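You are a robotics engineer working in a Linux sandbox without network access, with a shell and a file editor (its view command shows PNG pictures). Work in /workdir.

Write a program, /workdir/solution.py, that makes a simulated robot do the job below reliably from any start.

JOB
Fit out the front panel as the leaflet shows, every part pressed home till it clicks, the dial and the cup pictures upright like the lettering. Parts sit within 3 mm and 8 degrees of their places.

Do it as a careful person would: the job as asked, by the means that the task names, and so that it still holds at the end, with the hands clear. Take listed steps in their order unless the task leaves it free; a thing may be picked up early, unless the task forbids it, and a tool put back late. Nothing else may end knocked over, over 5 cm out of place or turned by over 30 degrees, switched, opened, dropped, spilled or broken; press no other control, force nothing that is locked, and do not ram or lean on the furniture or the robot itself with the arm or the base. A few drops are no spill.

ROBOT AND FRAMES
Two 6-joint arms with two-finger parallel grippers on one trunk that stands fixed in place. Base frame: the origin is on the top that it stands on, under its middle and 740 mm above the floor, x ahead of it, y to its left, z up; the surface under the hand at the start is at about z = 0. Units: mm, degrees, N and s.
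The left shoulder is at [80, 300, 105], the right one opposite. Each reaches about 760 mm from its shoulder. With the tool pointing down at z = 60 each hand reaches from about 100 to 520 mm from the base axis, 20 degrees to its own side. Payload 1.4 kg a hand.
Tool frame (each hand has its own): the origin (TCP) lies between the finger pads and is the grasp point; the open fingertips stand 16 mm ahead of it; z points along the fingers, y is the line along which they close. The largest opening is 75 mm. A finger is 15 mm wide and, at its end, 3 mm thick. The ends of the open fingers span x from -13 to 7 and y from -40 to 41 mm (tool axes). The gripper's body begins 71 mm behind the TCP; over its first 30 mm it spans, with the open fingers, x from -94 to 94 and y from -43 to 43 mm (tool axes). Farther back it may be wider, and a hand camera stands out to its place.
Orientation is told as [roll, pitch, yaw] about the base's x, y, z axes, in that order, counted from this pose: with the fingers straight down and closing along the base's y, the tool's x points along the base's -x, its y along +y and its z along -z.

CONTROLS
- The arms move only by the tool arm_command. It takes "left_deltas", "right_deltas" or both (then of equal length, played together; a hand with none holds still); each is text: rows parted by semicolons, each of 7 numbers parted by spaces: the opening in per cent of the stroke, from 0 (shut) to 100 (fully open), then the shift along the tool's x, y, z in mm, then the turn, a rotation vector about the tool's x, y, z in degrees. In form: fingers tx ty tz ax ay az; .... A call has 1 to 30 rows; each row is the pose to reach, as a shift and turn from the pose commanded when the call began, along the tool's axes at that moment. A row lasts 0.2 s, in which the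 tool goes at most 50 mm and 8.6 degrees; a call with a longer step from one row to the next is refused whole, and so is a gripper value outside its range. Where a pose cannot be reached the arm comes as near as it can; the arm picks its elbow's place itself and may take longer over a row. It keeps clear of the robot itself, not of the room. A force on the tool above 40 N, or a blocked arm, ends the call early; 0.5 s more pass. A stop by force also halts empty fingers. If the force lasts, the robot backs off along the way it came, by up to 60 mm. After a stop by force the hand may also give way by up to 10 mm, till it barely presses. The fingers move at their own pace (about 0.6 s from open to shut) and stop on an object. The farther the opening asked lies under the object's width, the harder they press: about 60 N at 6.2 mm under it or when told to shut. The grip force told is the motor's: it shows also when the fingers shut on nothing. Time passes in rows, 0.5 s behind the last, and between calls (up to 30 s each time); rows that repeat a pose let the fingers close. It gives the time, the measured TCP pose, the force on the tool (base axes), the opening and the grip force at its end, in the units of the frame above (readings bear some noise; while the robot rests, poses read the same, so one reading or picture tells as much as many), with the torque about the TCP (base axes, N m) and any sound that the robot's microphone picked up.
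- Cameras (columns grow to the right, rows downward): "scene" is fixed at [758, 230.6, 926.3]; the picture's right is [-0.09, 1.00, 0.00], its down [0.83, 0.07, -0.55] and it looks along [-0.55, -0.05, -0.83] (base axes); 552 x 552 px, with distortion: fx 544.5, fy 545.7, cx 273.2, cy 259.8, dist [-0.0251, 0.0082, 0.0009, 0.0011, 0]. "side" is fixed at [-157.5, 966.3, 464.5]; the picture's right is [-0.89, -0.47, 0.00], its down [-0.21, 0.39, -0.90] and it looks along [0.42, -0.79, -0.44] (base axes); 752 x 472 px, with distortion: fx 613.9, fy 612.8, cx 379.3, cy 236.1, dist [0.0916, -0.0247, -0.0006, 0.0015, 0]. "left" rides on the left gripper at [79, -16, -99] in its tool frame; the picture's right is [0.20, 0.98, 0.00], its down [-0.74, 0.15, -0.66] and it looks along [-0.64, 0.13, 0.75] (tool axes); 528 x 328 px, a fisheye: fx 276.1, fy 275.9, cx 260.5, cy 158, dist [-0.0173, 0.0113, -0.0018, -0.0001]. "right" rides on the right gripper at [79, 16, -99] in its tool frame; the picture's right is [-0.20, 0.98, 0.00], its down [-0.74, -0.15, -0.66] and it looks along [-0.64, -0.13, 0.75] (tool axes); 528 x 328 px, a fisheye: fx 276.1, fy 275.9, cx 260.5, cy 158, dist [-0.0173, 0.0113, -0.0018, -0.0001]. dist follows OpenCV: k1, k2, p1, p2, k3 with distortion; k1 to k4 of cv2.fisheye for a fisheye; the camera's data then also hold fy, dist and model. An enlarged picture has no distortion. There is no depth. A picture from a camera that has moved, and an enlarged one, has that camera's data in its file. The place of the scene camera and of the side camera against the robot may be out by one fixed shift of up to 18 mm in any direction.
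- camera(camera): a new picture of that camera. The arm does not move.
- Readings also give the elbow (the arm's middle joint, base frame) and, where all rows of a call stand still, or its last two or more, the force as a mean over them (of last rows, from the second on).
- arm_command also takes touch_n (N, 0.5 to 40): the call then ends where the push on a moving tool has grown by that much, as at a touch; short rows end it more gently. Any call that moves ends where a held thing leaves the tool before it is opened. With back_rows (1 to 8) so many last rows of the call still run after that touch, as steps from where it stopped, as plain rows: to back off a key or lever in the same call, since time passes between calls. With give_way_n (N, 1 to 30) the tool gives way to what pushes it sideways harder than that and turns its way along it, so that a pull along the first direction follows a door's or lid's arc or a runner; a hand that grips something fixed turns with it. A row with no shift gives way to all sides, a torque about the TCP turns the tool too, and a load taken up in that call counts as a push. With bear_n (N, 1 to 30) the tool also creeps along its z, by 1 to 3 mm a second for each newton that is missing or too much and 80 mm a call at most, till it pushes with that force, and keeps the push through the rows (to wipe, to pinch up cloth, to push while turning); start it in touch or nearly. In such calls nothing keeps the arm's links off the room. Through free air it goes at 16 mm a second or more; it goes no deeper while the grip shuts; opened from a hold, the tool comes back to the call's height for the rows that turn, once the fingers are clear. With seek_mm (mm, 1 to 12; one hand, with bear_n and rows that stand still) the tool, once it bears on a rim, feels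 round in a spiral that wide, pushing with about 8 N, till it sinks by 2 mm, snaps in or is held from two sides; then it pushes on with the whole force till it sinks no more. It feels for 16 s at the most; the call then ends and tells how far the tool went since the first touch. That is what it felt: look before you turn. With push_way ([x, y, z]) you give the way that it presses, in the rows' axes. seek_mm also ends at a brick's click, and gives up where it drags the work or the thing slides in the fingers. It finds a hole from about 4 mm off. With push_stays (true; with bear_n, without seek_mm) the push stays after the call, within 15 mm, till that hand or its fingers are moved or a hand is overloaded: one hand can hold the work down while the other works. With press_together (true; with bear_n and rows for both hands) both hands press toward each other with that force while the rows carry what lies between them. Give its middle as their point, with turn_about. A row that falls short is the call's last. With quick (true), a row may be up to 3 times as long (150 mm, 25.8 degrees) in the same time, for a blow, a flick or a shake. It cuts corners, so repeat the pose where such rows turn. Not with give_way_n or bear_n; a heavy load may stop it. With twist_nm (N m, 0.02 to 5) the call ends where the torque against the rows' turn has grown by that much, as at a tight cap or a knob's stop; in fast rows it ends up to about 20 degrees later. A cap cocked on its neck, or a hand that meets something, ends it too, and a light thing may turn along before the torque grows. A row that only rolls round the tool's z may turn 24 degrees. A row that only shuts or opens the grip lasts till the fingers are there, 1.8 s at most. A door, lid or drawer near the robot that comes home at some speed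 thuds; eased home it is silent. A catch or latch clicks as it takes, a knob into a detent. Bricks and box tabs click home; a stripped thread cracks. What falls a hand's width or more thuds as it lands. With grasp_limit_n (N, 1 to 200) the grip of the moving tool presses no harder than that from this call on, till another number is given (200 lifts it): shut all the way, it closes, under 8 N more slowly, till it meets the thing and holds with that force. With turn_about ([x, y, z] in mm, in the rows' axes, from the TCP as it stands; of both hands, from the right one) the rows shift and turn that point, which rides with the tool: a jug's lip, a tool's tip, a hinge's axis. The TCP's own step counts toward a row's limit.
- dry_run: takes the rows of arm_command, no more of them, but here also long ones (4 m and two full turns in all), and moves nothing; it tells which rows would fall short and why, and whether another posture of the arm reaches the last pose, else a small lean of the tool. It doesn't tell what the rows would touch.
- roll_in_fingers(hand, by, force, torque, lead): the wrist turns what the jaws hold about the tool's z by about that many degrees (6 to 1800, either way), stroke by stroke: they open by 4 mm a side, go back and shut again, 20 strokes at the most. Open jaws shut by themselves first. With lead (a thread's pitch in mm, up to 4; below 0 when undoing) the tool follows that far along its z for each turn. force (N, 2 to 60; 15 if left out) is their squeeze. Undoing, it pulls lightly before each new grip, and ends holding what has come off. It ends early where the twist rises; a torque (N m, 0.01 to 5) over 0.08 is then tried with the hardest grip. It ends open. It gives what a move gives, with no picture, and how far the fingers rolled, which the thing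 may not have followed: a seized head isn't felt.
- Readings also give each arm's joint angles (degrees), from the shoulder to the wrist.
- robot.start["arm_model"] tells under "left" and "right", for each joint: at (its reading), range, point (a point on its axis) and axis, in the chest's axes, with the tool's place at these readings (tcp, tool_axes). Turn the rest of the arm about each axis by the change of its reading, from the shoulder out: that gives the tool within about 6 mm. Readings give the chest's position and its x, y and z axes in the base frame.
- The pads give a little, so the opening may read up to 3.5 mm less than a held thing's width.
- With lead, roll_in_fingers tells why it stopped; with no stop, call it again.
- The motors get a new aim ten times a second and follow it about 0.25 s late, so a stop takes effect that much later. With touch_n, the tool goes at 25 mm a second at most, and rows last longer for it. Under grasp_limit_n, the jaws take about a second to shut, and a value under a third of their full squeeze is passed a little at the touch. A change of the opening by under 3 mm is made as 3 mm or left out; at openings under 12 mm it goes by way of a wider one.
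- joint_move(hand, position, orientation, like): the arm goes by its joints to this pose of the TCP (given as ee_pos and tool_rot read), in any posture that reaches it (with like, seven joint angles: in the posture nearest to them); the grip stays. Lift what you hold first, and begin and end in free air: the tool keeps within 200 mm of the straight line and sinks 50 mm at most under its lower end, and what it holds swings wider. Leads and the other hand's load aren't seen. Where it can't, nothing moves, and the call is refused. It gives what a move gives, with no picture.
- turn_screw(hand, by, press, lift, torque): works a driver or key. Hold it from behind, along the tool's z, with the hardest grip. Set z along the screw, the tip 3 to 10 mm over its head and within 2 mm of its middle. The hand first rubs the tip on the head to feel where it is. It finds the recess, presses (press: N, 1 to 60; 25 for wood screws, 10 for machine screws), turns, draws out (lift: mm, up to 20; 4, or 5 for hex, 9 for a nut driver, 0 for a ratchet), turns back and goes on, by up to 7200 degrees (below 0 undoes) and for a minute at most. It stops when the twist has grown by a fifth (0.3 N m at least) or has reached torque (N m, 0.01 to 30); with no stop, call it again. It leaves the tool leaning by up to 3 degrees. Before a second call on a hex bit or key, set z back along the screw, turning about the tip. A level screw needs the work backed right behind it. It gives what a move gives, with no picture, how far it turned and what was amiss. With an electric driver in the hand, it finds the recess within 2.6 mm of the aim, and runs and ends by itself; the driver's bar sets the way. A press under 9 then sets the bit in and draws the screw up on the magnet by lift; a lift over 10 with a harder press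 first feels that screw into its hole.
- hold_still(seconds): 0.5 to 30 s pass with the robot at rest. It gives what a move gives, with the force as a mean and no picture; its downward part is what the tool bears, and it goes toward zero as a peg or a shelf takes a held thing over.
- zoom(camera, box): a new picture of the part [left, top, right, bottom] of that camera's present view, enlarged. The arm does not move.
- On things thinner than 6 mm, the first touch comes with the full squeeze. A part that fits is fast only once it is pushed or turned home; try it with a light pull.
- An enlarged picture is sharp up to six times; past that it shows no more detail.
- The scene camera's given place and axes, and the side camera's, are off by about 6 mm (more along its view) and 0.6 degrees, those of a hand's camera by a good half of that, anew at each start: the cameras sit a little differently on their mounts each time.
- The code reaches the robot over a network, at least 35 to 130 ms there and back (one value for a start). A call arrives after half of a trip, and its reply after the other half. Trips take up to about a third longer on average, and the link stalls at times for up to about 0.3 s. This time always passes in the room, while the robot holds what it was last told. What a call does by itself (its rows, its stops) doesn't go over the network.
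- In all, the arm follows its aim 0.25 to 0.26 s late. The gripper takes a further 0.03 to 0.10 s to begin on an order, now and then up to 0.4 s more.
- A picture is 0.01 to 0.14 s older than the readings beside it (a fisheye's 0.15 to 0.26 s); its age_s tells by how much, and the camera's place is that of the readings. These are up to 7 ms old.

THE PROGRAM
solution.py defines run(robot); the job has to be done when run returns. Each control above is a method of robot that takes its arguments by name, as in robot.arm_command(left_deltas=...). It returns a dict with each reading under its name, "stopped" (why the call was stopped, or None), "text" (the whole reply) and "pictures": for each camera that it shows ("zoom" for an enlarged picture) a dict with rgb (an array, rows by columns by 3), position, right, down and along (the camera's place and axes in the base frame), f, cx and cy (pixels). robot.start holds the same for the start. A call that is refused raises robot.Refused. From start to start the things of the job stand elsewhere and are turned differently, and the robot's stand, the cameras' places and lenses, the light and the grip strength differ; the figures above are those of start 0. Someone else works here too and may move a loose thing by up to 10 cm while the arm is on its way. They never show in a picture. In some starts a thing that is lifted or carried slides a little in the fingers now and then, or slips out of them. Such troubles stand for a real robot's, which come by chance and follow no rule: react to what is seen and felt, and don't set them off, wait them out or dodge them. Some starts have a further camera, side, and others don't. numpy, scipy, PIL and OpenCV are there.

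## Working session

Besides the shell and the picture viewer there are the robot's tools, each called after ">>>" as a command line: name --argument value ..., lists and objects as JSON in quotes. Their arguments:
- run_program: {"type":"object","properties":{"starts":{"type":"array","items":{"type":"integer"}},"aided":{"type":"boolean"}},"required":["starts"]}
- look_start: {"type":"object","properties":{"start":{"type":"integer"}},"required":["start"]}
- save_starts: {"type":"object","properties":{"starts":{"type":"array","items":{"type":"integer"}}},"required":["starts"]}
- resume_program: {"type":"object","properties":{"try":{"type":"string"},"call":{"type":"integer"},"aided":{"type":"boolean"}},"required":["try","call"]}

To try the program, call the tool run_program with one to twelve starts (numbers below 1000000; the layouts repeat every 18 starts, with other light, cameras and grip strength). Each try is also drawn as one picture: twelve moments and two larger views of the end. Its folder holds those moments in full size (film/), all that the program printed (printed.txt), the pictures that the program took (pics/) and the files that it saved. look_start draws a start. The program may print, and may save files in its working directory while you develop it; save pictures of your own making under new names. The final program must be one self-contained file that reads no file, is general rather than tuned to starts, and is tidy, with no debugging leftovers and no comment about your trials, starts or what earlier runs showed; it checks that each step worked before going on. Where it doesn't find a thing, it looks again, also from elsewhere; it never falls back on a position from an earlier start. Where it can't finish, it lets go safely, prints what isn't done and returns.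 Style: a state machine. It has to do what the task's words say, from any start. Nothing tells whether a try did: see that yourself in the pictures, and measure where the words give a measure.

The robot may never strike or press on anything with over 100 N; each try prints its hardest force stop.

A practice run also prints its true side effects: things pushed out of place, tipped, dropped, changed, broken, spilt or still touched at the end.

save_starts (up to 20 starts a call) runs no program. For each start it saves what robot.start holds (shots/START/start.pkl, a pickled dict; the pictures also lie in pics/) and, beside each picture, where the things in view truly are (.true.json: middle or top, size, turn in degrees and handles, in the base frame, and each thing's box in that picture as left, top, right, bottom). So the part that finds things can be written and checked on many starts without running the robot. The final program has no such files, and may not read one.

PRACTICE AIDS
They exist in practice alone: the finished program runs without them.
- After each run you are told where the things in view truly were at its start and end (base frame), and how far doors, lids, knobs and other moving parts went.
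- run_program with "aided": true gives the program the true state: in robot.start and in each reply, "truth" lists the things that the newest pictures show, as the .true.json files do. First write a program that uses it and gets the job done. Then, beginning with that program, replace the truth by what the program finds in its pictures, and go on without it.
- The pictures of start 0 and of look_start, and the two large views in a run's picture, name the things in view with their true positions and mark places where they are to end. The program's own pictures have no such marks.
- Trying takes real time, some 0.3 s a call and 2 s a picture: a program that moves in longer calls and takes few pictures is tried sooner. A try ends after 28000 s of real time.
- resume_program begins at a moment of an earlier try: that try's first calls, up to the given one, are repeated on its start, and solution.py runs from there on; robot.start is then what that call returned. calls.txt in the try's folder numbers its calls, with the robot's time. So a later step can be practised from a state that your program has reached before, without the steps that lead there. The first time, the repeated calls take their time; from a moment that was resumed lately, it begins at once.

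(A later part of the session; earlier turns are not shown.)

>>> run_program --starts '[0,14,1,3,7,9]'

```text
start 0: the program ran to its end; ended at 1048 s after 600 calls; force stops 0; side effects: none; picture: runs/020_start0/film.png
truly, at the start (base frame, mm): front panel middle [240.0, 197.0, 27.0], turned -100.0 degrees; white button cap middle [347.0, 525.0, 9.0], turned -179.0 degrees; yellow button cap middle [183.0, 482.0, 9.0], turned 22.0 degrees; green button cap middle [137.0, 468.0, 9.0], turned -48.0 degrees; blue button cap middle [387.0, 444.0, 17.0], turned -58.0 degrees; red button cap middle [255.0, 596.0, 9.0], turned -142.0 degrees; panel gauge middle [478.0, -80.0, 26.0], turned 160.0 degrees; green pilot lens middle [418.0, 366.0, 16.0], turned -168.0 degrees; orange pilot lens middle [395.0, 166.0, 9.0], turned -135.0 degrees; mains rocker middle [440.0, 191.0, 13.0], turned -20.0 degrees; walnut knob middle [134.0, 555.0, 14.0], turned 31.0 degrees; walnut knob middle [201.0, -111.0, 14.0], turned 123.0 degrees; kitting board middle [405.0, 355.0, 4.0], turned -90.0 degrees; leaflet middle [611.0, 232.0, 133.0], turned -89.0 degrees; brass union nut middle [584.0, -297.0, 12.0], turned -91.0 degrees; brass union nut middle [584.0, -330.0, 12.0], turned -15.0 degrees
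truly, at the end (base frame, mm): front panel middle [239.0, 198.0, 27.0], turned -100.0 degrees; white button cap middle [251.0, 264.0, 43.0], turned -100.0 degrees; yellow button cap middle [245.0, 234.0, 43.0], turned -100.0 degrees; green button cap middle [240.0, 203.0, 43.0], turned -100.0 degrees; blue button cap middle [235.0, 172.0, 43.0], turned -100.0 degrees; red button cap middle [229.0, 142.0, 43.0], turned 80.0 degrees; panel gauge middle [261.0, 321.0, 28.0], turned -98.0 degrees; green pilot lens middle [244.0, 96.0, 31.0], turned 65.0 degrees; orange pilot lens middle [200.0, 103.0, 31.0], turned -23.0 degrees; mains rocker middle [215.0, 58.0, 31.0], turned 79.0 degrees; walnut knob middle [272.0, 385.0, 54.0], turned -55.0 degrees; walnut knob middle [206.0, 11.0, 54.0], turned 23.0 degrees; kitting board middle [405.0, 355.0, 4.0], turned -90.0 degrees; cam ring middle [243.0, -853.0, 19.0], turned -55.0 degrees
All parts are fitted.
calls 600 real 914 cpu 78 began 58:33

start 14: the program ran to its end; ended at 1087 s after 625 calls; force stops 0; side effects: none; picture: runs/020_start14/film.png
truly, at the start (base frame, mm): front panel middle [217.0, -26.0, 27.0], turned -84.0 degrees; white button cap middle [501.0, 164.0, 9.0], turned -25.0 degrees; yellow button cap middle [270.0, 258.0, 9.0], turned 171.0 degrees; green button cap middle [438.0, 219.0, 17.0], turned 20.0 degrees; blue button cap middle [394.0, 163.0, 17.0], turned -66.0 degrees; red button cap middle [374.0, 275.0, 17.0], turned 85.0 degrees; panel gauge middle [366.0, -133.0, 26.0], turned 159.0 degrees; green pilot lens middle [479.0, -214.0, 8.0], turned -6.0 degrees; orange pilot lens middle [502.0, -140.0, 8.0], turned 29.0 degrees; mains rocker middle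 [500.0, -287.0, 13.0], turned -50.0 degrees; walnut knob middle [211.0, 325.0, 14.0], turned -163.0 degrees; walnut knob middle [197.0, -372.0, 14.0], turned 109.0 degrees; kitting board middle [405.0, 155.0, 4.0], turned -90.0 degrees; kitting board middle [381.0, -124.0, 15.0], turned -82.0 degrees; brass union nut middle [584.0, -563.0, 12.0], turned 131.0 degrees; parts bin middle [640.0, -530.0, 30.0], turned -90.0 degrees
truly, at the end (base frame, mm): front panel middle [214.0, -26.0, 27.0], turned -84.0 degrees; white button cap middle [207.0, 40.0, 43.0], turned -84.0 degrees; yellow button cap middle [211.0, 9.0, 43.0], turned -84.0 degrees; green button cap middle [214.0, -21.0, 43.0], turned -84.0 degrees; blue button cap middle [217.0, -52.0, 43.0], turned -84.0 degrees; red button cap middle [220.0, -83.0, 43.0], turned 95.0 degrees; panel gauge middle [201.0, 98.0, 28.0], turned -84.0 degrees; green pilot lens middle [247.0, -124.0, 31.0], turned -49.0 degrees; orange pilot lens middle [203.0, -128.0, 31.0], turned -158.0 degrees; mains rocker middle [229.0, -168.0, 31.0], turned -84.0 degrees; walnut knob middle [195.0, 163.0, 54.0], turned 118.0 degrees; walnut knob middle [234.0, -215.0, 54.0], turned 27.0 degrees
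All parts are fitted.
calls 625 real 989 cpu 67 began 58:32

start 1: the program ran to its end; ended at 926 s after 530 calls; force stops 0; side effects: none; picture: runs/020_start1/film.png
truly, at the start (base frame, mm): front panel middle [214.0, 224.0, 27.0], turned -99.0 degrees; white button cap middle [198.0, 504.0, 9.0], turned -147.0 degrees; yellow button cap middle [484.0, 201.0, 9.0], turned -164.0 degrees; green button cap middle [432.0, 194.0, 9.0], turned 99.0 degrees; blue button cap middle [421.0, 548.0, 9.0], turned 82.0 degrees; red button cap middle [492.0, 351.0, 9.0], turned -17.0 degrees; panel gauge middle [196.0, -155.0, 18.0], turned 157.0 degrees; green pilot lens middle [422.0, 403.0, 16.0], turned 50.0 degrees; orange pilot lens middle [443.0, 270.0, 16.0], turned 121.0 degrees; mains rocker middle [334.0, 87.0, 21.0], turned 179.0 degrees; walnut knob middle [351.0, 545.0, 14.0], turned 14.0 degrees; walnut knob middle [78.0, -76.0, 14.0], turned 109.0 degrees; kitting board middle [405.0, 355.0, 4.0], turned -90.0 degrees; brass union nut middle [584.0, -297.0, 12.0], turned -91.0 degrees; brass union nut middle [584.0, -330.0, 12.0], turned -15.0 degrees; brass union nut middle [584.0, -363.0, 12.0], turned 131.0 degrees
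truly, at the end (base frame, mm): front panel middle [214.0, 224.0, 27.0], turned -99.0 degrees; white button cap middle [225.0, 290.0, 43.0], turned -99.0 degrees; yellow button cap middle [220.0, 259.0, 43.0], turned -99.0 degrees; green button cap middle [215.0, 229.0, 43.0], turned -99.0 degrees; blue button cap middle [210.0, 198.0, 43.0], turned -100.0 degrees; red button cap middle [205.0, 168.0, 43.0], turned -99.0 degrees; panel gauge middle [234.0, 347.0, 28.0], turned -100.0 degrees; green pilot lens middle [220.0, 122.0, 31.0], turned 35.0 degrees; orange pilot lens middle [177.0, 129.0, 31.0], turned -87.0 degrees; mains rocker middle [185.0, -64.0, 17.0], turned -55.0 degrees; walnut knob middle [351.0, 545.0, 14.0], turned 14.0 degrees; walnut knob middle [78.0, -76.0, 14.0], turned 109.0 degrees; kitting board middle [405.0, 355.0, 4.0], turned -90.0 degrees
Not fitted: rocker, steam knob, water knob
calls 530 real 792 cpu 80 began 58:21

start 3: the program ran to its end; ended at 1219 s after 664 calls; force stops 0; side effects: none; picture: runs/020_start3/film.png
truly, at the start (base frame, mm): front panel middle [258.0, -18.0, 27.0], turned -93.0 degrees; white button cap middle [475.0, 105.0, 13.0], turned 149.0 degrees; yellow button cap middle [414.0, 169.0, 17.0], turned -159.0 degrees; green button cap middle [220.0, 310.0, 9.0], turned 128.0 degrees; blue button cap middle [57.0, 144.0, 9.0], turned 165.0 degrees; red button cap middle [304.0, 383.0, 9.0], turned -142.0 degrees; panel gauge middle [397.0, -372.0, 18.0], turned 104.0 degrees; green pilot lens middle [186.0, -298.0, 8.0], turned -100.0 degrees; orange pilot lens middle [412.0, 94.0, 16.0], turned -130.0 degrees; mains rocker middle [458.0, -68.0, 17.0], turned 8.0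 degrees; walnut knob middle [155.0, 363.0, 14.0], turned -177.0 degrees; walnut knob middle [191.0, -382.0, 14.0], turned -11.0 degrees; kitting board middle [402.0, -153.0, 15.0], turned -89.0 degrees; kitting board middle [415.0, 124.0, 4.0], turned -93.0 degrees; leaflet middle [610.0, -71.0, 133.0], turned -86.0 degrees; brass union nut middle [584.0, -563.0, 12.0], turned 131.0 degrees
truly, at the end (base frame, mm): front panel middle [257.0, -18.0, 27.0], turned -93.0 degrees; white button cap middle [260.0, 49.0, 43.0], turned -92.0 degrees; yellow button cap middle [259.0, 18.0, 43.0], turned -94.0 degrees; green button cap middle [257.0, -13.0, 43.0], turned -93.0 degrees; blue button cap middle [256.0, -44.0, 43.0], turned -93.0 degrees; red button cap middle [254.0, -75.0, 43.0], turned 87.0 degrees; panel gauge middle [263.0, 107.0, 28.0], turned -93.0 degrees; green pilot lens middle [274.0, -119.0, 31.0], turned -118.0 degrees; orange pilot lens middle [230.0, -116.0, 31.0], turned 64.0 degrees; mains rocker middle [250.0, -159.0, 31.0], turned -93.0 degrees; walnut knob middle [266.0, 172.0, 54.0], turned 176.0 degrees; walnut knob middle [248.0, -207.0, 54.0], turned -106.0 degrees
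All parts are fitted.
calls 664 real 1033 cpu 114 began 58:21

start 7: the program ran to its end; ended at 359 s after 210 calls; force stops 0; side effects: wf key yellow is still touched; picture: runs/020_start7/film.png
truly, at the start (base frame, mm): front panel middle [303.0, 228.0, 27.0], turned 62.0 degrees; white button cap middle [601.0, 414.0, 9.0], turned -15.0 degrees; yellow button cap middle [713.0, 219.0, 9.0], turned -12.0 degrees; green button cap middle [524.0, 60.0, 12.0], turned 126.0 degrees; blue button cap middle [496.0, 227.0, 11.0], turned 121.0 degrees; red button cap middle [473.0, 1.0, 9.0], turned -80.0 degrees; panel gauge middle [250.0, -148.0, 22.0], turned -119.0 degrees; green pilot lens middle [393.0, -71.0, 8.0], turned 79.0 degrees; orange pilot lens middle [552.0, 257.0, 16.0], turned -72.0 degrees; mains rocker middle [148.0, -113.0, 13.0], turned -49.0 degrees; walnut knob middle [535.0, 392.0, 14.0], turned -174.0 degrees; walnut knob middle [140.0, -13.0, 14.0], turned 0.0 degrees; brass union nut middle [203.0, -411.0, 12.0], turned -136.0 degrees; brass union nut middle [229.0, -438.0, 12.0], turned 117.0 degrees; kitting board middle [546.0, 182.0, 4.0], turned -131.0 degrees; brass union nut middle [180.0, -435.0, 12.0], turned -60.0 degrees
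truly, at the end (base frame, mm): front panel middle [303.0, 228.0, 27.0], turned 62.0 degrees; white button cap middle [271.0, 169.0, 43.0], turned 62.0 degrees; yellow button cap middle [286.0, 196.0, 94.0], turned 62.0 degrees; green button cap middle [524.0, 60.0, 12.0], turned 126.0 degrees; blue button cap middle [496.0, 227.0, 11.0], turned 121.0 degrees; red button cap middle [473.0, 1.0, 9.0], turned -80.0 degrees; panel gauge middle [250.0, -148.0, 22.0], turned -119.0 degrees; green pilot lens middle [393.0, -71.0, 8.0], turned 79.0 degrees; orange pilot lens middle [552.0, 257.0, 16.0], turned -72.0 degrees; mains rocker middle [148.0, -113.0, 13.0], turned -49.0 degrees; walnut knob middle [535.0, 392.0, 14.0], turned -174.0 degrees; walnut knob middle [140.0, -13.0, 14.0], turned 0.0 degrees; brass union nut middle [157.0, -458.0, 12.0], turned 86.0 degrees; brass union nut middle [180.0, -435.0, 12.0], turned -60.0 degrees; kitting board middle [322.0, -21.0, 15.0], turned -137.0 degrees; brass union nut middle [203.0, -411.0, 12.0], turned -136.0 degrees
Not fitted: yellow cap, green cap, blue cap, red cap, gauge, orange lens, green lens, rocker, steam knob, water knob
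calls 210 real 339 cpu 66 began 58:21

start 9: the program ran to its end; ended at 1334 s after 714 calls; force stops 0; side effects: none; picture: runs/020_start9/film.png
truly, at the start (base frame, mm): front panel middle [200.0, -54.0, 27.0], turned -96.0 degrees; white button cap middle [297.0, 221.0, 10.0], turned 114.0 degrees; yellow button cap middle [342.0, 15.0, 17.0], turned -122.0 degrees; green button cap middle [458.0, 250.0, 9.0], turned -145.0 degrees; blue button cap middle [396.0, 150.0, 17.0], turned 123.0 degrees; red button cap middle [438.0, 69.0, 11.0], turned 131.0 degrees; panel gauge middle [237.0, -404.0, 18.0], turned -152.0 degrees; green pilot lens middle [312.0, -110.0, 16.0], turned -41.0 degrees; orange pilot lens middle [419.0, 0.0, 15.0], turned -24.0 degrees; mains rocker middle [313.0, -44.0, 13.0], turned -89.0 degrees; walnut knob middle [171.0, 252.0, 14.0], turned 79.0 degrees; walnut knob middle [365.0, -402.0, 14.0], turned 96.0 degrees; kitting board middle [355.0, -205.0, 15.0], turned -90.0 degrees; kitting board middle [366.0, 120.0, 4.0], turned -88.0 degrees; leaflet middle [555.0, -109.0, 133.0], turned -92.0 degrees; brass union nut middle [534.0, -547.0, 12.0], turned -91.0 degrees
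truly, at the end (base frame, mm): front panel middle [202.0, -54.0, 27.0], turned -95.0 degrees; white button cap middle [208.0, 13.0, 43.0], turned -95.0 degrees; yellow button cap middle [206.0, -18.0, 43.0], turned -96.0 degrees; green button cap middle [203.0, -49.0, 43.0], turned -95.0 degrees; blue button cap middle [200.0, -80.0, 43.0], turned -96.0 degrees; red button cap middle [197.0, -110.0, 43.0], turned 84.0 degrees; panel gauge middle [213.0, 71.0, 28.0], turned -95.0 degrees; green pilot lens middle [216.0, -155.0, 31.0], turned 41.0 degrees; orange pilot lens middle [172.0, -151.0, 31.0], turned 41.0 degrees; mains rocker middle [190.0, -195.0, 31.0], turned -93.0 degrees; walnut knob middle [219.0, 136.0, 54.0], turned 134.0 degrees; walnut knob middle [186.0, -243.0, 54.0], turned 20.0 degrees
All parts are fitted.
calls 714 real 1166 cpu 136 began 58:22
```

```bash
cd /workdir; dev/st 020_start1; dev/st 020_start7
```

```text
surv take 
105 [white cap] ok
128 [yellow cap] ok
154 [green cap] ok
177 [blue cap] ok
209 [red cap] appr gras carr alig inse alig inse *snap chec 
253 [gauge left] appr gras carr alig inse chec pres *snap chec 
301 [orange lens] appr gras carr set_ seek appr gras carr alig inse chec pres *snap chec 
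372 [green lens] appr gras carr alig inse chec pres *snap chec 
409 [rocker left] appr gras carr set_ seek appr gras carr alig find carr set_ seek appr gras carr alig find carr set_ seek appr gras carr alig find carr set_ seek appr gras carr alig find fini carr set_ fini repo 

surv take 
119 [white cap] ok
153 [yellow cap] appr gras carr set_ carr set_ seek appr gras carr alig mist carr alig mist carr !!NoWay(no free way)@196 reco carr !!NoWay(no free way)@197 reco carr !!NoWay(no free way)@198 reco carr !!NoWay(no free way)@199 reco carr !!NoWay(no free way)@200 reco carr !!NoWay(no free way)@201 reco carr !!NoWay(no free way)@202 reco carr !!NoWay(no free way)@203 reco carr !!NoWay(no free way)@204 reco carr !!NoWay(
```

```bash
cd /workdir; wc -l src/*.py; cat src/n_job.py
```

```text
   102 src/a_geom.py
   103 src/b_kin.py
    36 src/c_camera.py
   170 src/d_shape.py
   127 src/e_models.py
   185 src/f_fit.py
   269 src/g_arm.py
   118 src/h_parts.py
   100 src/i_terrain.py
   208 src/j_plan.py
   141 src/k_survey.py
   234 src/l_sight.py
   256 src/m_bench.py
   366 src/n_job.py
  2415 total
# --------------------------------------------------------------------------- the state machine
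def backed_off(T, mm):
    """A pose of the hand lifted as steeply as it can be between its fingers."""
    return shift(*unit(EZ - T[:3, 1] * T[2, 1]) * mm) @ T


class Job:
    """Each state takes one step, checks it, and returns the next state; the last one returns None."""
    PUSHES = (9, 15, 21, 26, 29, 32)
    HOVER, DIP = 5.0, 5.0
    TRIES_ASIDE = ((0, 0), (0, 0), (2.5, 0), (-2.5, 0), (0, 2.2), (0, -2.2), (5, 0), (-5, 0))

    def __init__(self, robot):
        self.robot, self.bench = robot, Bench(robot)
        self.part = self.arm = self.hold = self.planner = self.goal = self.seat = None
        self.release, self.tries, self.shunned, self.clicks, self.ending = 0.0, collections.Counter(), [], 0, False

    def run(self):
        state = self.survey
        while state:
            try:
                state = state()
            except (Blocked, self.robot.Refused):
                state = self.recover

    def again(self, what, most):
        """Counts a try at something for the present part; tells whether it is still allowed."""
        self.tries[what] += 1
        return self.tries[what] <= most

    # ----- finding everything
    def survey(self):
        bench = self.bench
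        for arm in bench.arms:
            arm.anchor()
            arm.follow([tucked(0), bench.parked(arm)])
            for azimuth in (70, 40, 10):
                if arm.find_fingers():
                    break
                arm.follow([tucked(azimuth * arm.side)])
        for offset in (0, 15, -15):
            bench.sweep(offset)
            if bench.find_panel():
                bench.map_ground()
                for arm in bench.arms:
                    bench.calibrate(arm)
                bench.map_ground()
                return self.take_stock
        return self.finish

    def take_stock(self):
        """Finds the parts, those first that can't be taken for others."""
        parts = self.bench.parts
        for part in parts[::-1]:
            if part.pose is None:
                part.pose = self.bench.visit_spots(part, 9)
        knobs = parts[-2:]
        if all(knob.pose is not None for knob in knobs):
            ways = (knobs[0].pose - knobs[1].pose)[:3, 3], (self.bench.seat(knobs[0]) - self.bench.seat(knobs[1]))[:3, 3]
            if ways[0] @ ways[1] < 0:
                knobs[0].pose, knobs[1].pose = knobs[1].pose, knobs[0].pose
        self.bench.map_ground()
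        return self.next_part

    def next_part(self):
        self.part = next((part for part in self.bench.parts if not part.home), None)
        self.tries.clear()
        self.shunned, self.ending = [], False
        for arm in self.bench.arms:
            arm.barred = []
        return self.finish if self.part is None else self.seek if self.part.pose is None else self.approach

    def seek(self):
        """Looks for the part around its last place, then all over the bench."""
        bench, part = self.bench, self.part
        last, part.pose = part.pose, None
        if last is not None:
            part.pose = bench.look_around(part, last[:3, 3])
        while part.pose is None and self.again("sweep", 3):
            bench.sweep(17 - 11 * self.tries["sweep"] % 30)
            bench.map_ground()
            part.pose = bench.visit_spots(part, 10 * self.tries["sweep"])
        return self.finish if part.pose is None else self.approach

    # ----- taking a part up
    def plan(self):
        bench, part = self.bench, self.part
        self.planner = Planner(part, bench.seat(part), {arm: bench.terrain(arm, part) for arm in bench.arms}, bench.free_spots(part))

    def approach(self):
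        """Brings the open hand over the part and finds it anew from there."""
        bench, part = self.bench, self.part
        if not self.again("approach", 24):
            return self.finish
        self.plan()
        choice = self.planner.pick(part.pose, self.shunned)
        for _ in range(3):
            if choice is None:
                return self.seek if self.again("no grip", 2) else self.finish
            self.arm, self.goal, self.arm.opening = choice
            bench.travel(self.arm, self.arm.angles_for(backed_off(self.goal, LIFT)))
            found = bench.sight_again(self.arm.look(part.pose[:3, 3], 120), part)
            if found is None and self.again("unseen", 1):
                return self.seek
            part.pose = part.pose if found is None else found
            choice = self.planner.pick(part.pose, self.shunned, self.goal)
            if choice and choice[0] is self.arm and np.less(apart(choice[1], self.goal), (12, 20)).all():
                _, self.goal, self.arm.opening = choice
                return self.grasp
        return self.approach

    def grasp(self):
        arm, part = self.arm, self.part
        self.shunned.append((arm, self.goal))
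        for what in ("unseen", "miss", "carry", "doubt", "press"):
            self.tries[what] = 0
        arm.line(backed_off(self.goal, 22))
        arm.settle(backed_off(self.goal, 22), FINGERTIP, 2.0, 2)
        arm.line(self.goal, 8.0)
        arm.settle(self.goal, FINGERTIP, 1.3, 3)
        hold, opening = Hold(arm, part), arm.opening
        arm.grip(0)
        part.handled = True
        if not hold.firm:
            arm.grip(opening)
            arm.line(backed_off(arm.tool(), LIFT))
            return self.seek
        self.hold, arm.load, arm.point = hold, part.weight, hold.local[:3, 3]
        arm.line(raised(arm.tool(), LIFT))
        if not hold.firm:
            return self.recover
        self.shunned.pop()
        hold.see(arm.look(hold.pose[:3, 3], 120))
        return self.carry

    def carry(self):
        """Takes the part over its seat, or over a free spot where it needs another grip."""
        bench, arm, part, hold = self.bench, self.arm, self.part, self.hold
        choice = self.planner.carry(arm, inv(hold.local), hold.width, hold.trusted and not self.ending and self.again("carry", 5))
        if choice is None:
            self.goal = pose(arm.tool()[:3, :3], part.pose[:3, 3] + 3 * EZ) @ shift(*-hold.local[:3, 3])
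            self.shunned.append((arm, self.goal))
            choice = "stop", self.goal, 0.0
        kind, self.goal, self.release = choice
        bench.travel(arm, arm.angles_for(raised(self.goal, part.entry + 22 if kind == "seat" else LIFT)), part, hold.local[:3, 3])
        return self.recover if not hold.firm else self.align if kind == "seat" else self.set_down

    def set_down(self):
        bench, arm, part, hold = self.bench, self.arm, self.part, self.hold
        point = (self.goal @ hold.local)[:3, 3]
        shot = arm.look(point, 170)
        before = hold.local
        hold.see(shot)
        if not bench.bare(shot, point, [hold.screen()]) and self.again("spot", 3):
            bench.taken.append(point)
            self.plan()
            return self.carry
        if not np.less(apart(before, hold.local), (3, 8)).all() and self.again("slid", 4):
            return self.carry
        arm.line(raised(self.goal, 8))
        arm.line(self.goal, 4.0)
        arm.settle(self.goal, hold.local[:3, 3], 1.5, 2)
        self.let_go(PICK_SPARE)
        return self.finish if self.ending else self.seek

    def let_go(self, spare):
        arm, hold = self.arm, self.hold
        self.part.pose, self.hold, arm.load = hold.pose, None, 0.0
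        arm.command([arm.lead(arm.q, 0)] * 2)
        arm.grip(arm.width + spare + 1)
        arm.line(backed_off(arm.tool(), 12), 5.0)
        arm.line(raised(arm.tool(), LIFT - 12))

    # ----- fitting it
    def measure(self, learn=False):
        """Finds the seat, and the part if it is held, in one picture; tells whether both were seen."""
        bench, arm, part, hold = self.bench, self.arm, self.part, self.hold
        shot = arm.look(bench.seat(part)[:3, 3] + 10 * EZ, 170)
        screens = bench.screens(shot, part)
        seen = hold is None or hold.see(shot, [*screens, (PANEL, inv(shot.pose) @ bench.calibration.panel(), -1.0)]) and hold.sighting.readable
        fit = bench.calibration.fit(shot, screens + [hold.screen() if hold else (part.shape, inv(shot.pose) @ part.pose, 2.0)])
        if learn and not arm.load:
            bench.calibration.update(shot, fit)
        self.seat = shot.pose @ fit.T @ part.seat if fit.support > 0.6 and fit.count > 25 else None
        return shot if seen and self.seat is not None else None

    def hand_for(self, height):
        """The pose of the hand with the part at this height over its seat, and a little aside once it has missed."""
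        across, (ahead, aside) = unit(self.arm.tool()[:3, 1] * (1, 1, 0)), self.TRIES_ASIDE[min(self.tries["miss"], 7)]
        return shift(*ahead * np.cross(across, EZ) + aside * across + height * EZ) @ self.part.seated(self.hold.pose, self.seat) @ inv(self.hold.local)

    def dipped(self, q, mm):
        """These angles with the hand lowered by the shoulder alone, which leaves the other joints at rest in their friction."""
        return q + np.eye(6)[1] * mm / -self.arm.kin.jacobian(q, self.hold.foot)[2, 1]

    def align(self):
        """Brings the part close over its seat, till a picture shows it in line."""
        arm, part, hold = self.arm, self.part, self.hold
        for k in range(8):
            before = hold.local
            if not self.measure(k == 0):
                return self.find_panel if self.seat is None else self.mistrust
            if not np.less(apart(before, hold.local), (3, 8)).all():
                arm.line(raised(arm.tool(), 15 * (k > 0)))
                return self.carry
            entry = arm.angles_for(self.hand_for(part.entry))
            if np.isnan(entry).any():
                return self.mistrust
            hover = arm.tool(self.dipped(entry, -self.HOVER))
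            miss = offset_from(hover @ shift(*hold.foot), arm.tool() @ shift(*hold.foot))
            if k and math.hypot(*miss[:2]) < 0.45 + 0.15 * k and abs(miss[2]) < 2.5 and np.linalg.norm(miss[3:]) < 1.8 + 0.3 * k:
                return self.insert
            if np.linalg.norm(miss[:3]) > 6:
                arm.line(hover, 8.0)
            arm.settle(hover, hold.foot, 0.45, 4, (1.0, 1.0, 0.3, 0.3, 0.3, 0.4))
        return self.insert

    def mistrust(self):
        """Lifts the part off, to look at it again and, the second time, to take it anew."""
        arm, hold = self.arm, self.hold
        arm.line(raised(arm.tool(), 25))
        hold.sighting, hold.trusted = None, self.tries["miss"] < 7 and self.again("doubt", 1)
        hold.see(arm.look(hold.pose[:3, 3], 120))
        return self.carry if hold.firm else self.recover

    def height(self):
        return (inv(self.seat) @ self.hold.pose)[2, 3]

    def insert(self):
        """Dips the part into its seat, and pushes it home if the fingers can go along that far."""
        bench, arm, part, hold = self.bench, self.arm, self.part, self.hold
        hover, self.clicks, sunk = arm.q, bench.clicks(), max(part.entry - 5, 5.0)
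        low = self.dipped(hover, self.height() - part.entry + self.DIP + 3 * (part.entry > 10))
        bench.calibration.loosen(1.5)
        arm.follow([low], 2.0)
        if self.height() > sunk:
            arm.point = hold.foot
            arm.rub(low, 3.0)
        arm.point = hold.local[:3, 3]
        if self.height() < max(sunk, 6.5):
            arm.line(self.hand_for(max(self.release, min(4.0, self.height()))), 4.0)
            arm.relax(self.push(arm.angles_for(self.hand_for(self.release)), self.PUSHES if self.release < 2.5 and self.height() < 7 else (4,)))
            if bench.clicks() > self.clicks or not self.measure() or self.height() < max(sunk, 4.5):
                self.let_go(SEAT_SPARE)
                return self.check
        else:
            arm.relax(3.0)
        if self.measure():
            hold.lower(float(np.clip(0.7 * (self.height() - part.entry), -3, 3)))
        arm.follow([self.dipped(hover, -3.0)], 4.0)
        return self.recover if not hold.firm else self.align if self.again("miss", 7) else self.mistrust

    def push(self, q, forces):
        """Pushes down harder step by step till something clicks; returns the last force."""
        arm, clicks, last = self.arm, self.arm.clicks, 0
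        for force in forces:
            try:
                arm.press(q, force, last)
            except Blocked:
                arm.barred = []
                return 0
            last = force
            if arm.clicks > clicks or np.linalg.norm(arm.reply[arm.hand + "_contact_force"]) > 34.5:
                break
        return last

    def check(self):
        """Looks how the part sits on the panel."""
        bench, part = self.bench, self.part
        for k in range(3):
            if k:
                self.arm = bench.view(bench.seat(part)[:3, 3], used=[(self.arm.tool() @ self.arm.mount)[:3, 3]])
            shot = self.measure()
            sighting = shot and bench.sight_seated(shot, part, self.seat)
            if sighting and sighting.readable and (sighting.good or k and sighting.fair):
                break
        else:
            return self.seek
        part.pose = sighting.pose
        beside, above, tilted, turned = part.misfit(part.pose, self.seat)
        clicked = bench.clicks() > self.clicks
        if beside < 3.5 and max(tilted, turned) < 8 and (clicked and above < 4 or self.tries["press"] > 2 and above < 1.2):
            part.home = True
            return self.next_part
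        if beside < 5 and above < part.entry - 1 and tilted < 22 and turned < 8 and self.again("press", 4):
            return self.press
        return self.approach

    def press(self):
        """Presses the part home with the shut fingers."""
        bench, part = self.bench, self.part
        top = apply(bench.seat(part), EZ * part.top)
        cost, T, arm = min(((*pressing_pose(arm, bench.terrain(arm, part), top), arm) for arm in bench.arms),
                           key=lambda x: x[0] + 2 * (x[2] is not self.arm))
        if not np.isfinite(cost):
            return self.approach
        self.arm, above, arm.opening = arm, part.misfit(part.pose, self.seat)[1], 0.0
        bench.travel(arm, arm.angles_for(raised(T, above + 22)))
        if not self.measure():
            return self.find_panel
        T = shift(*apply(self.seat, EZ * part.top) - top) @ T
        arm.line(raised(T, above + 4), 8.0)
        arm.settle(raised(T, above + 4), FINGERTIP, 0.8, 3, (1.0, 1.0, 0.3, 0.2, 0.2, 0.1))
        arm.line(raised(T, min(above, 3.0)), 3.0)
        arm.point = FINGERTIP
        bench.calibration.loosen(1.5)
        arm.relax(self.push(arm.angles_for(T), self.PUSHES))
        arm.line(raised(T, 12), 6.0)
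        arm.opening = OPEN
        arm.line(raised(T, 40))
        return self.check

    # ----- troubles
    def find_panel(self):
        """Looks for the panel again from higher up, then all round."""
        bench, arm = self.bench, self.arm
        if not self.again("panel", 3):
            return self.finish
        arm.line(raised(arm.tool(), 25))
        bench.calibration.loosen(10)
        if bench.see_panel(arm.look(bench.seat(self.part)[:3, 3], 400)):
            self.plan()
            return self.carry if self.hold else self.check
        if self.hold:
            self.hold.trusted = False
            return self.carry
        bench.sweep(0)
        return self.check if bench.find_panel() else self.finish

    def recover(self):
        """After a stop or a lost part: gets the hands into free air and goes on from what is still known."""
        bench, allowed = self.bench, self.again("trouble", 14)
        if self.tries["trouble"] > 20:
            return self.report
        if self.hold and not self.hold.firm:
            self.part.pose, self.hold, self.arm.load = self.hold.pose, None, 0.0
        for arm in bench.arms:
            if not arm.anchored or arm is self.arm and arm.tool()[2, 3] < 100:
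                arm.back_out()
        if self.ending or not allowed:
            return self.finish
        if self.part is None:
            return self.take_stock if bench.ground else self.survey
        if self.hold:
            self.hold.see(self.arm.look(self.hold.pose[:3, 3], 120))
            return self.carry
        return self.seek

    def finish(self):
        """Puts down what is held and brings the hands clear."""
        self.ending = True
        if self.hold and self.again("put away", 3):
            return self.carry
        for arm in self.bench.arms if self.bench.ground and not self.hold else ():
            if np.abs(arm.q - self.bench.parked(arm)).max() > 8:
                arm.opening = OPEN
                self.bench.travel(arm, self.bench.parked(arm))
        return self.report

    def report(self):
        undone = [part.name for part in self.bench.parts if not part.home]
        print("Not fitted: " + ", ".join(undone) if undone else "All parts are fitted.")


def run(robot):
    Job(robot).run()
```

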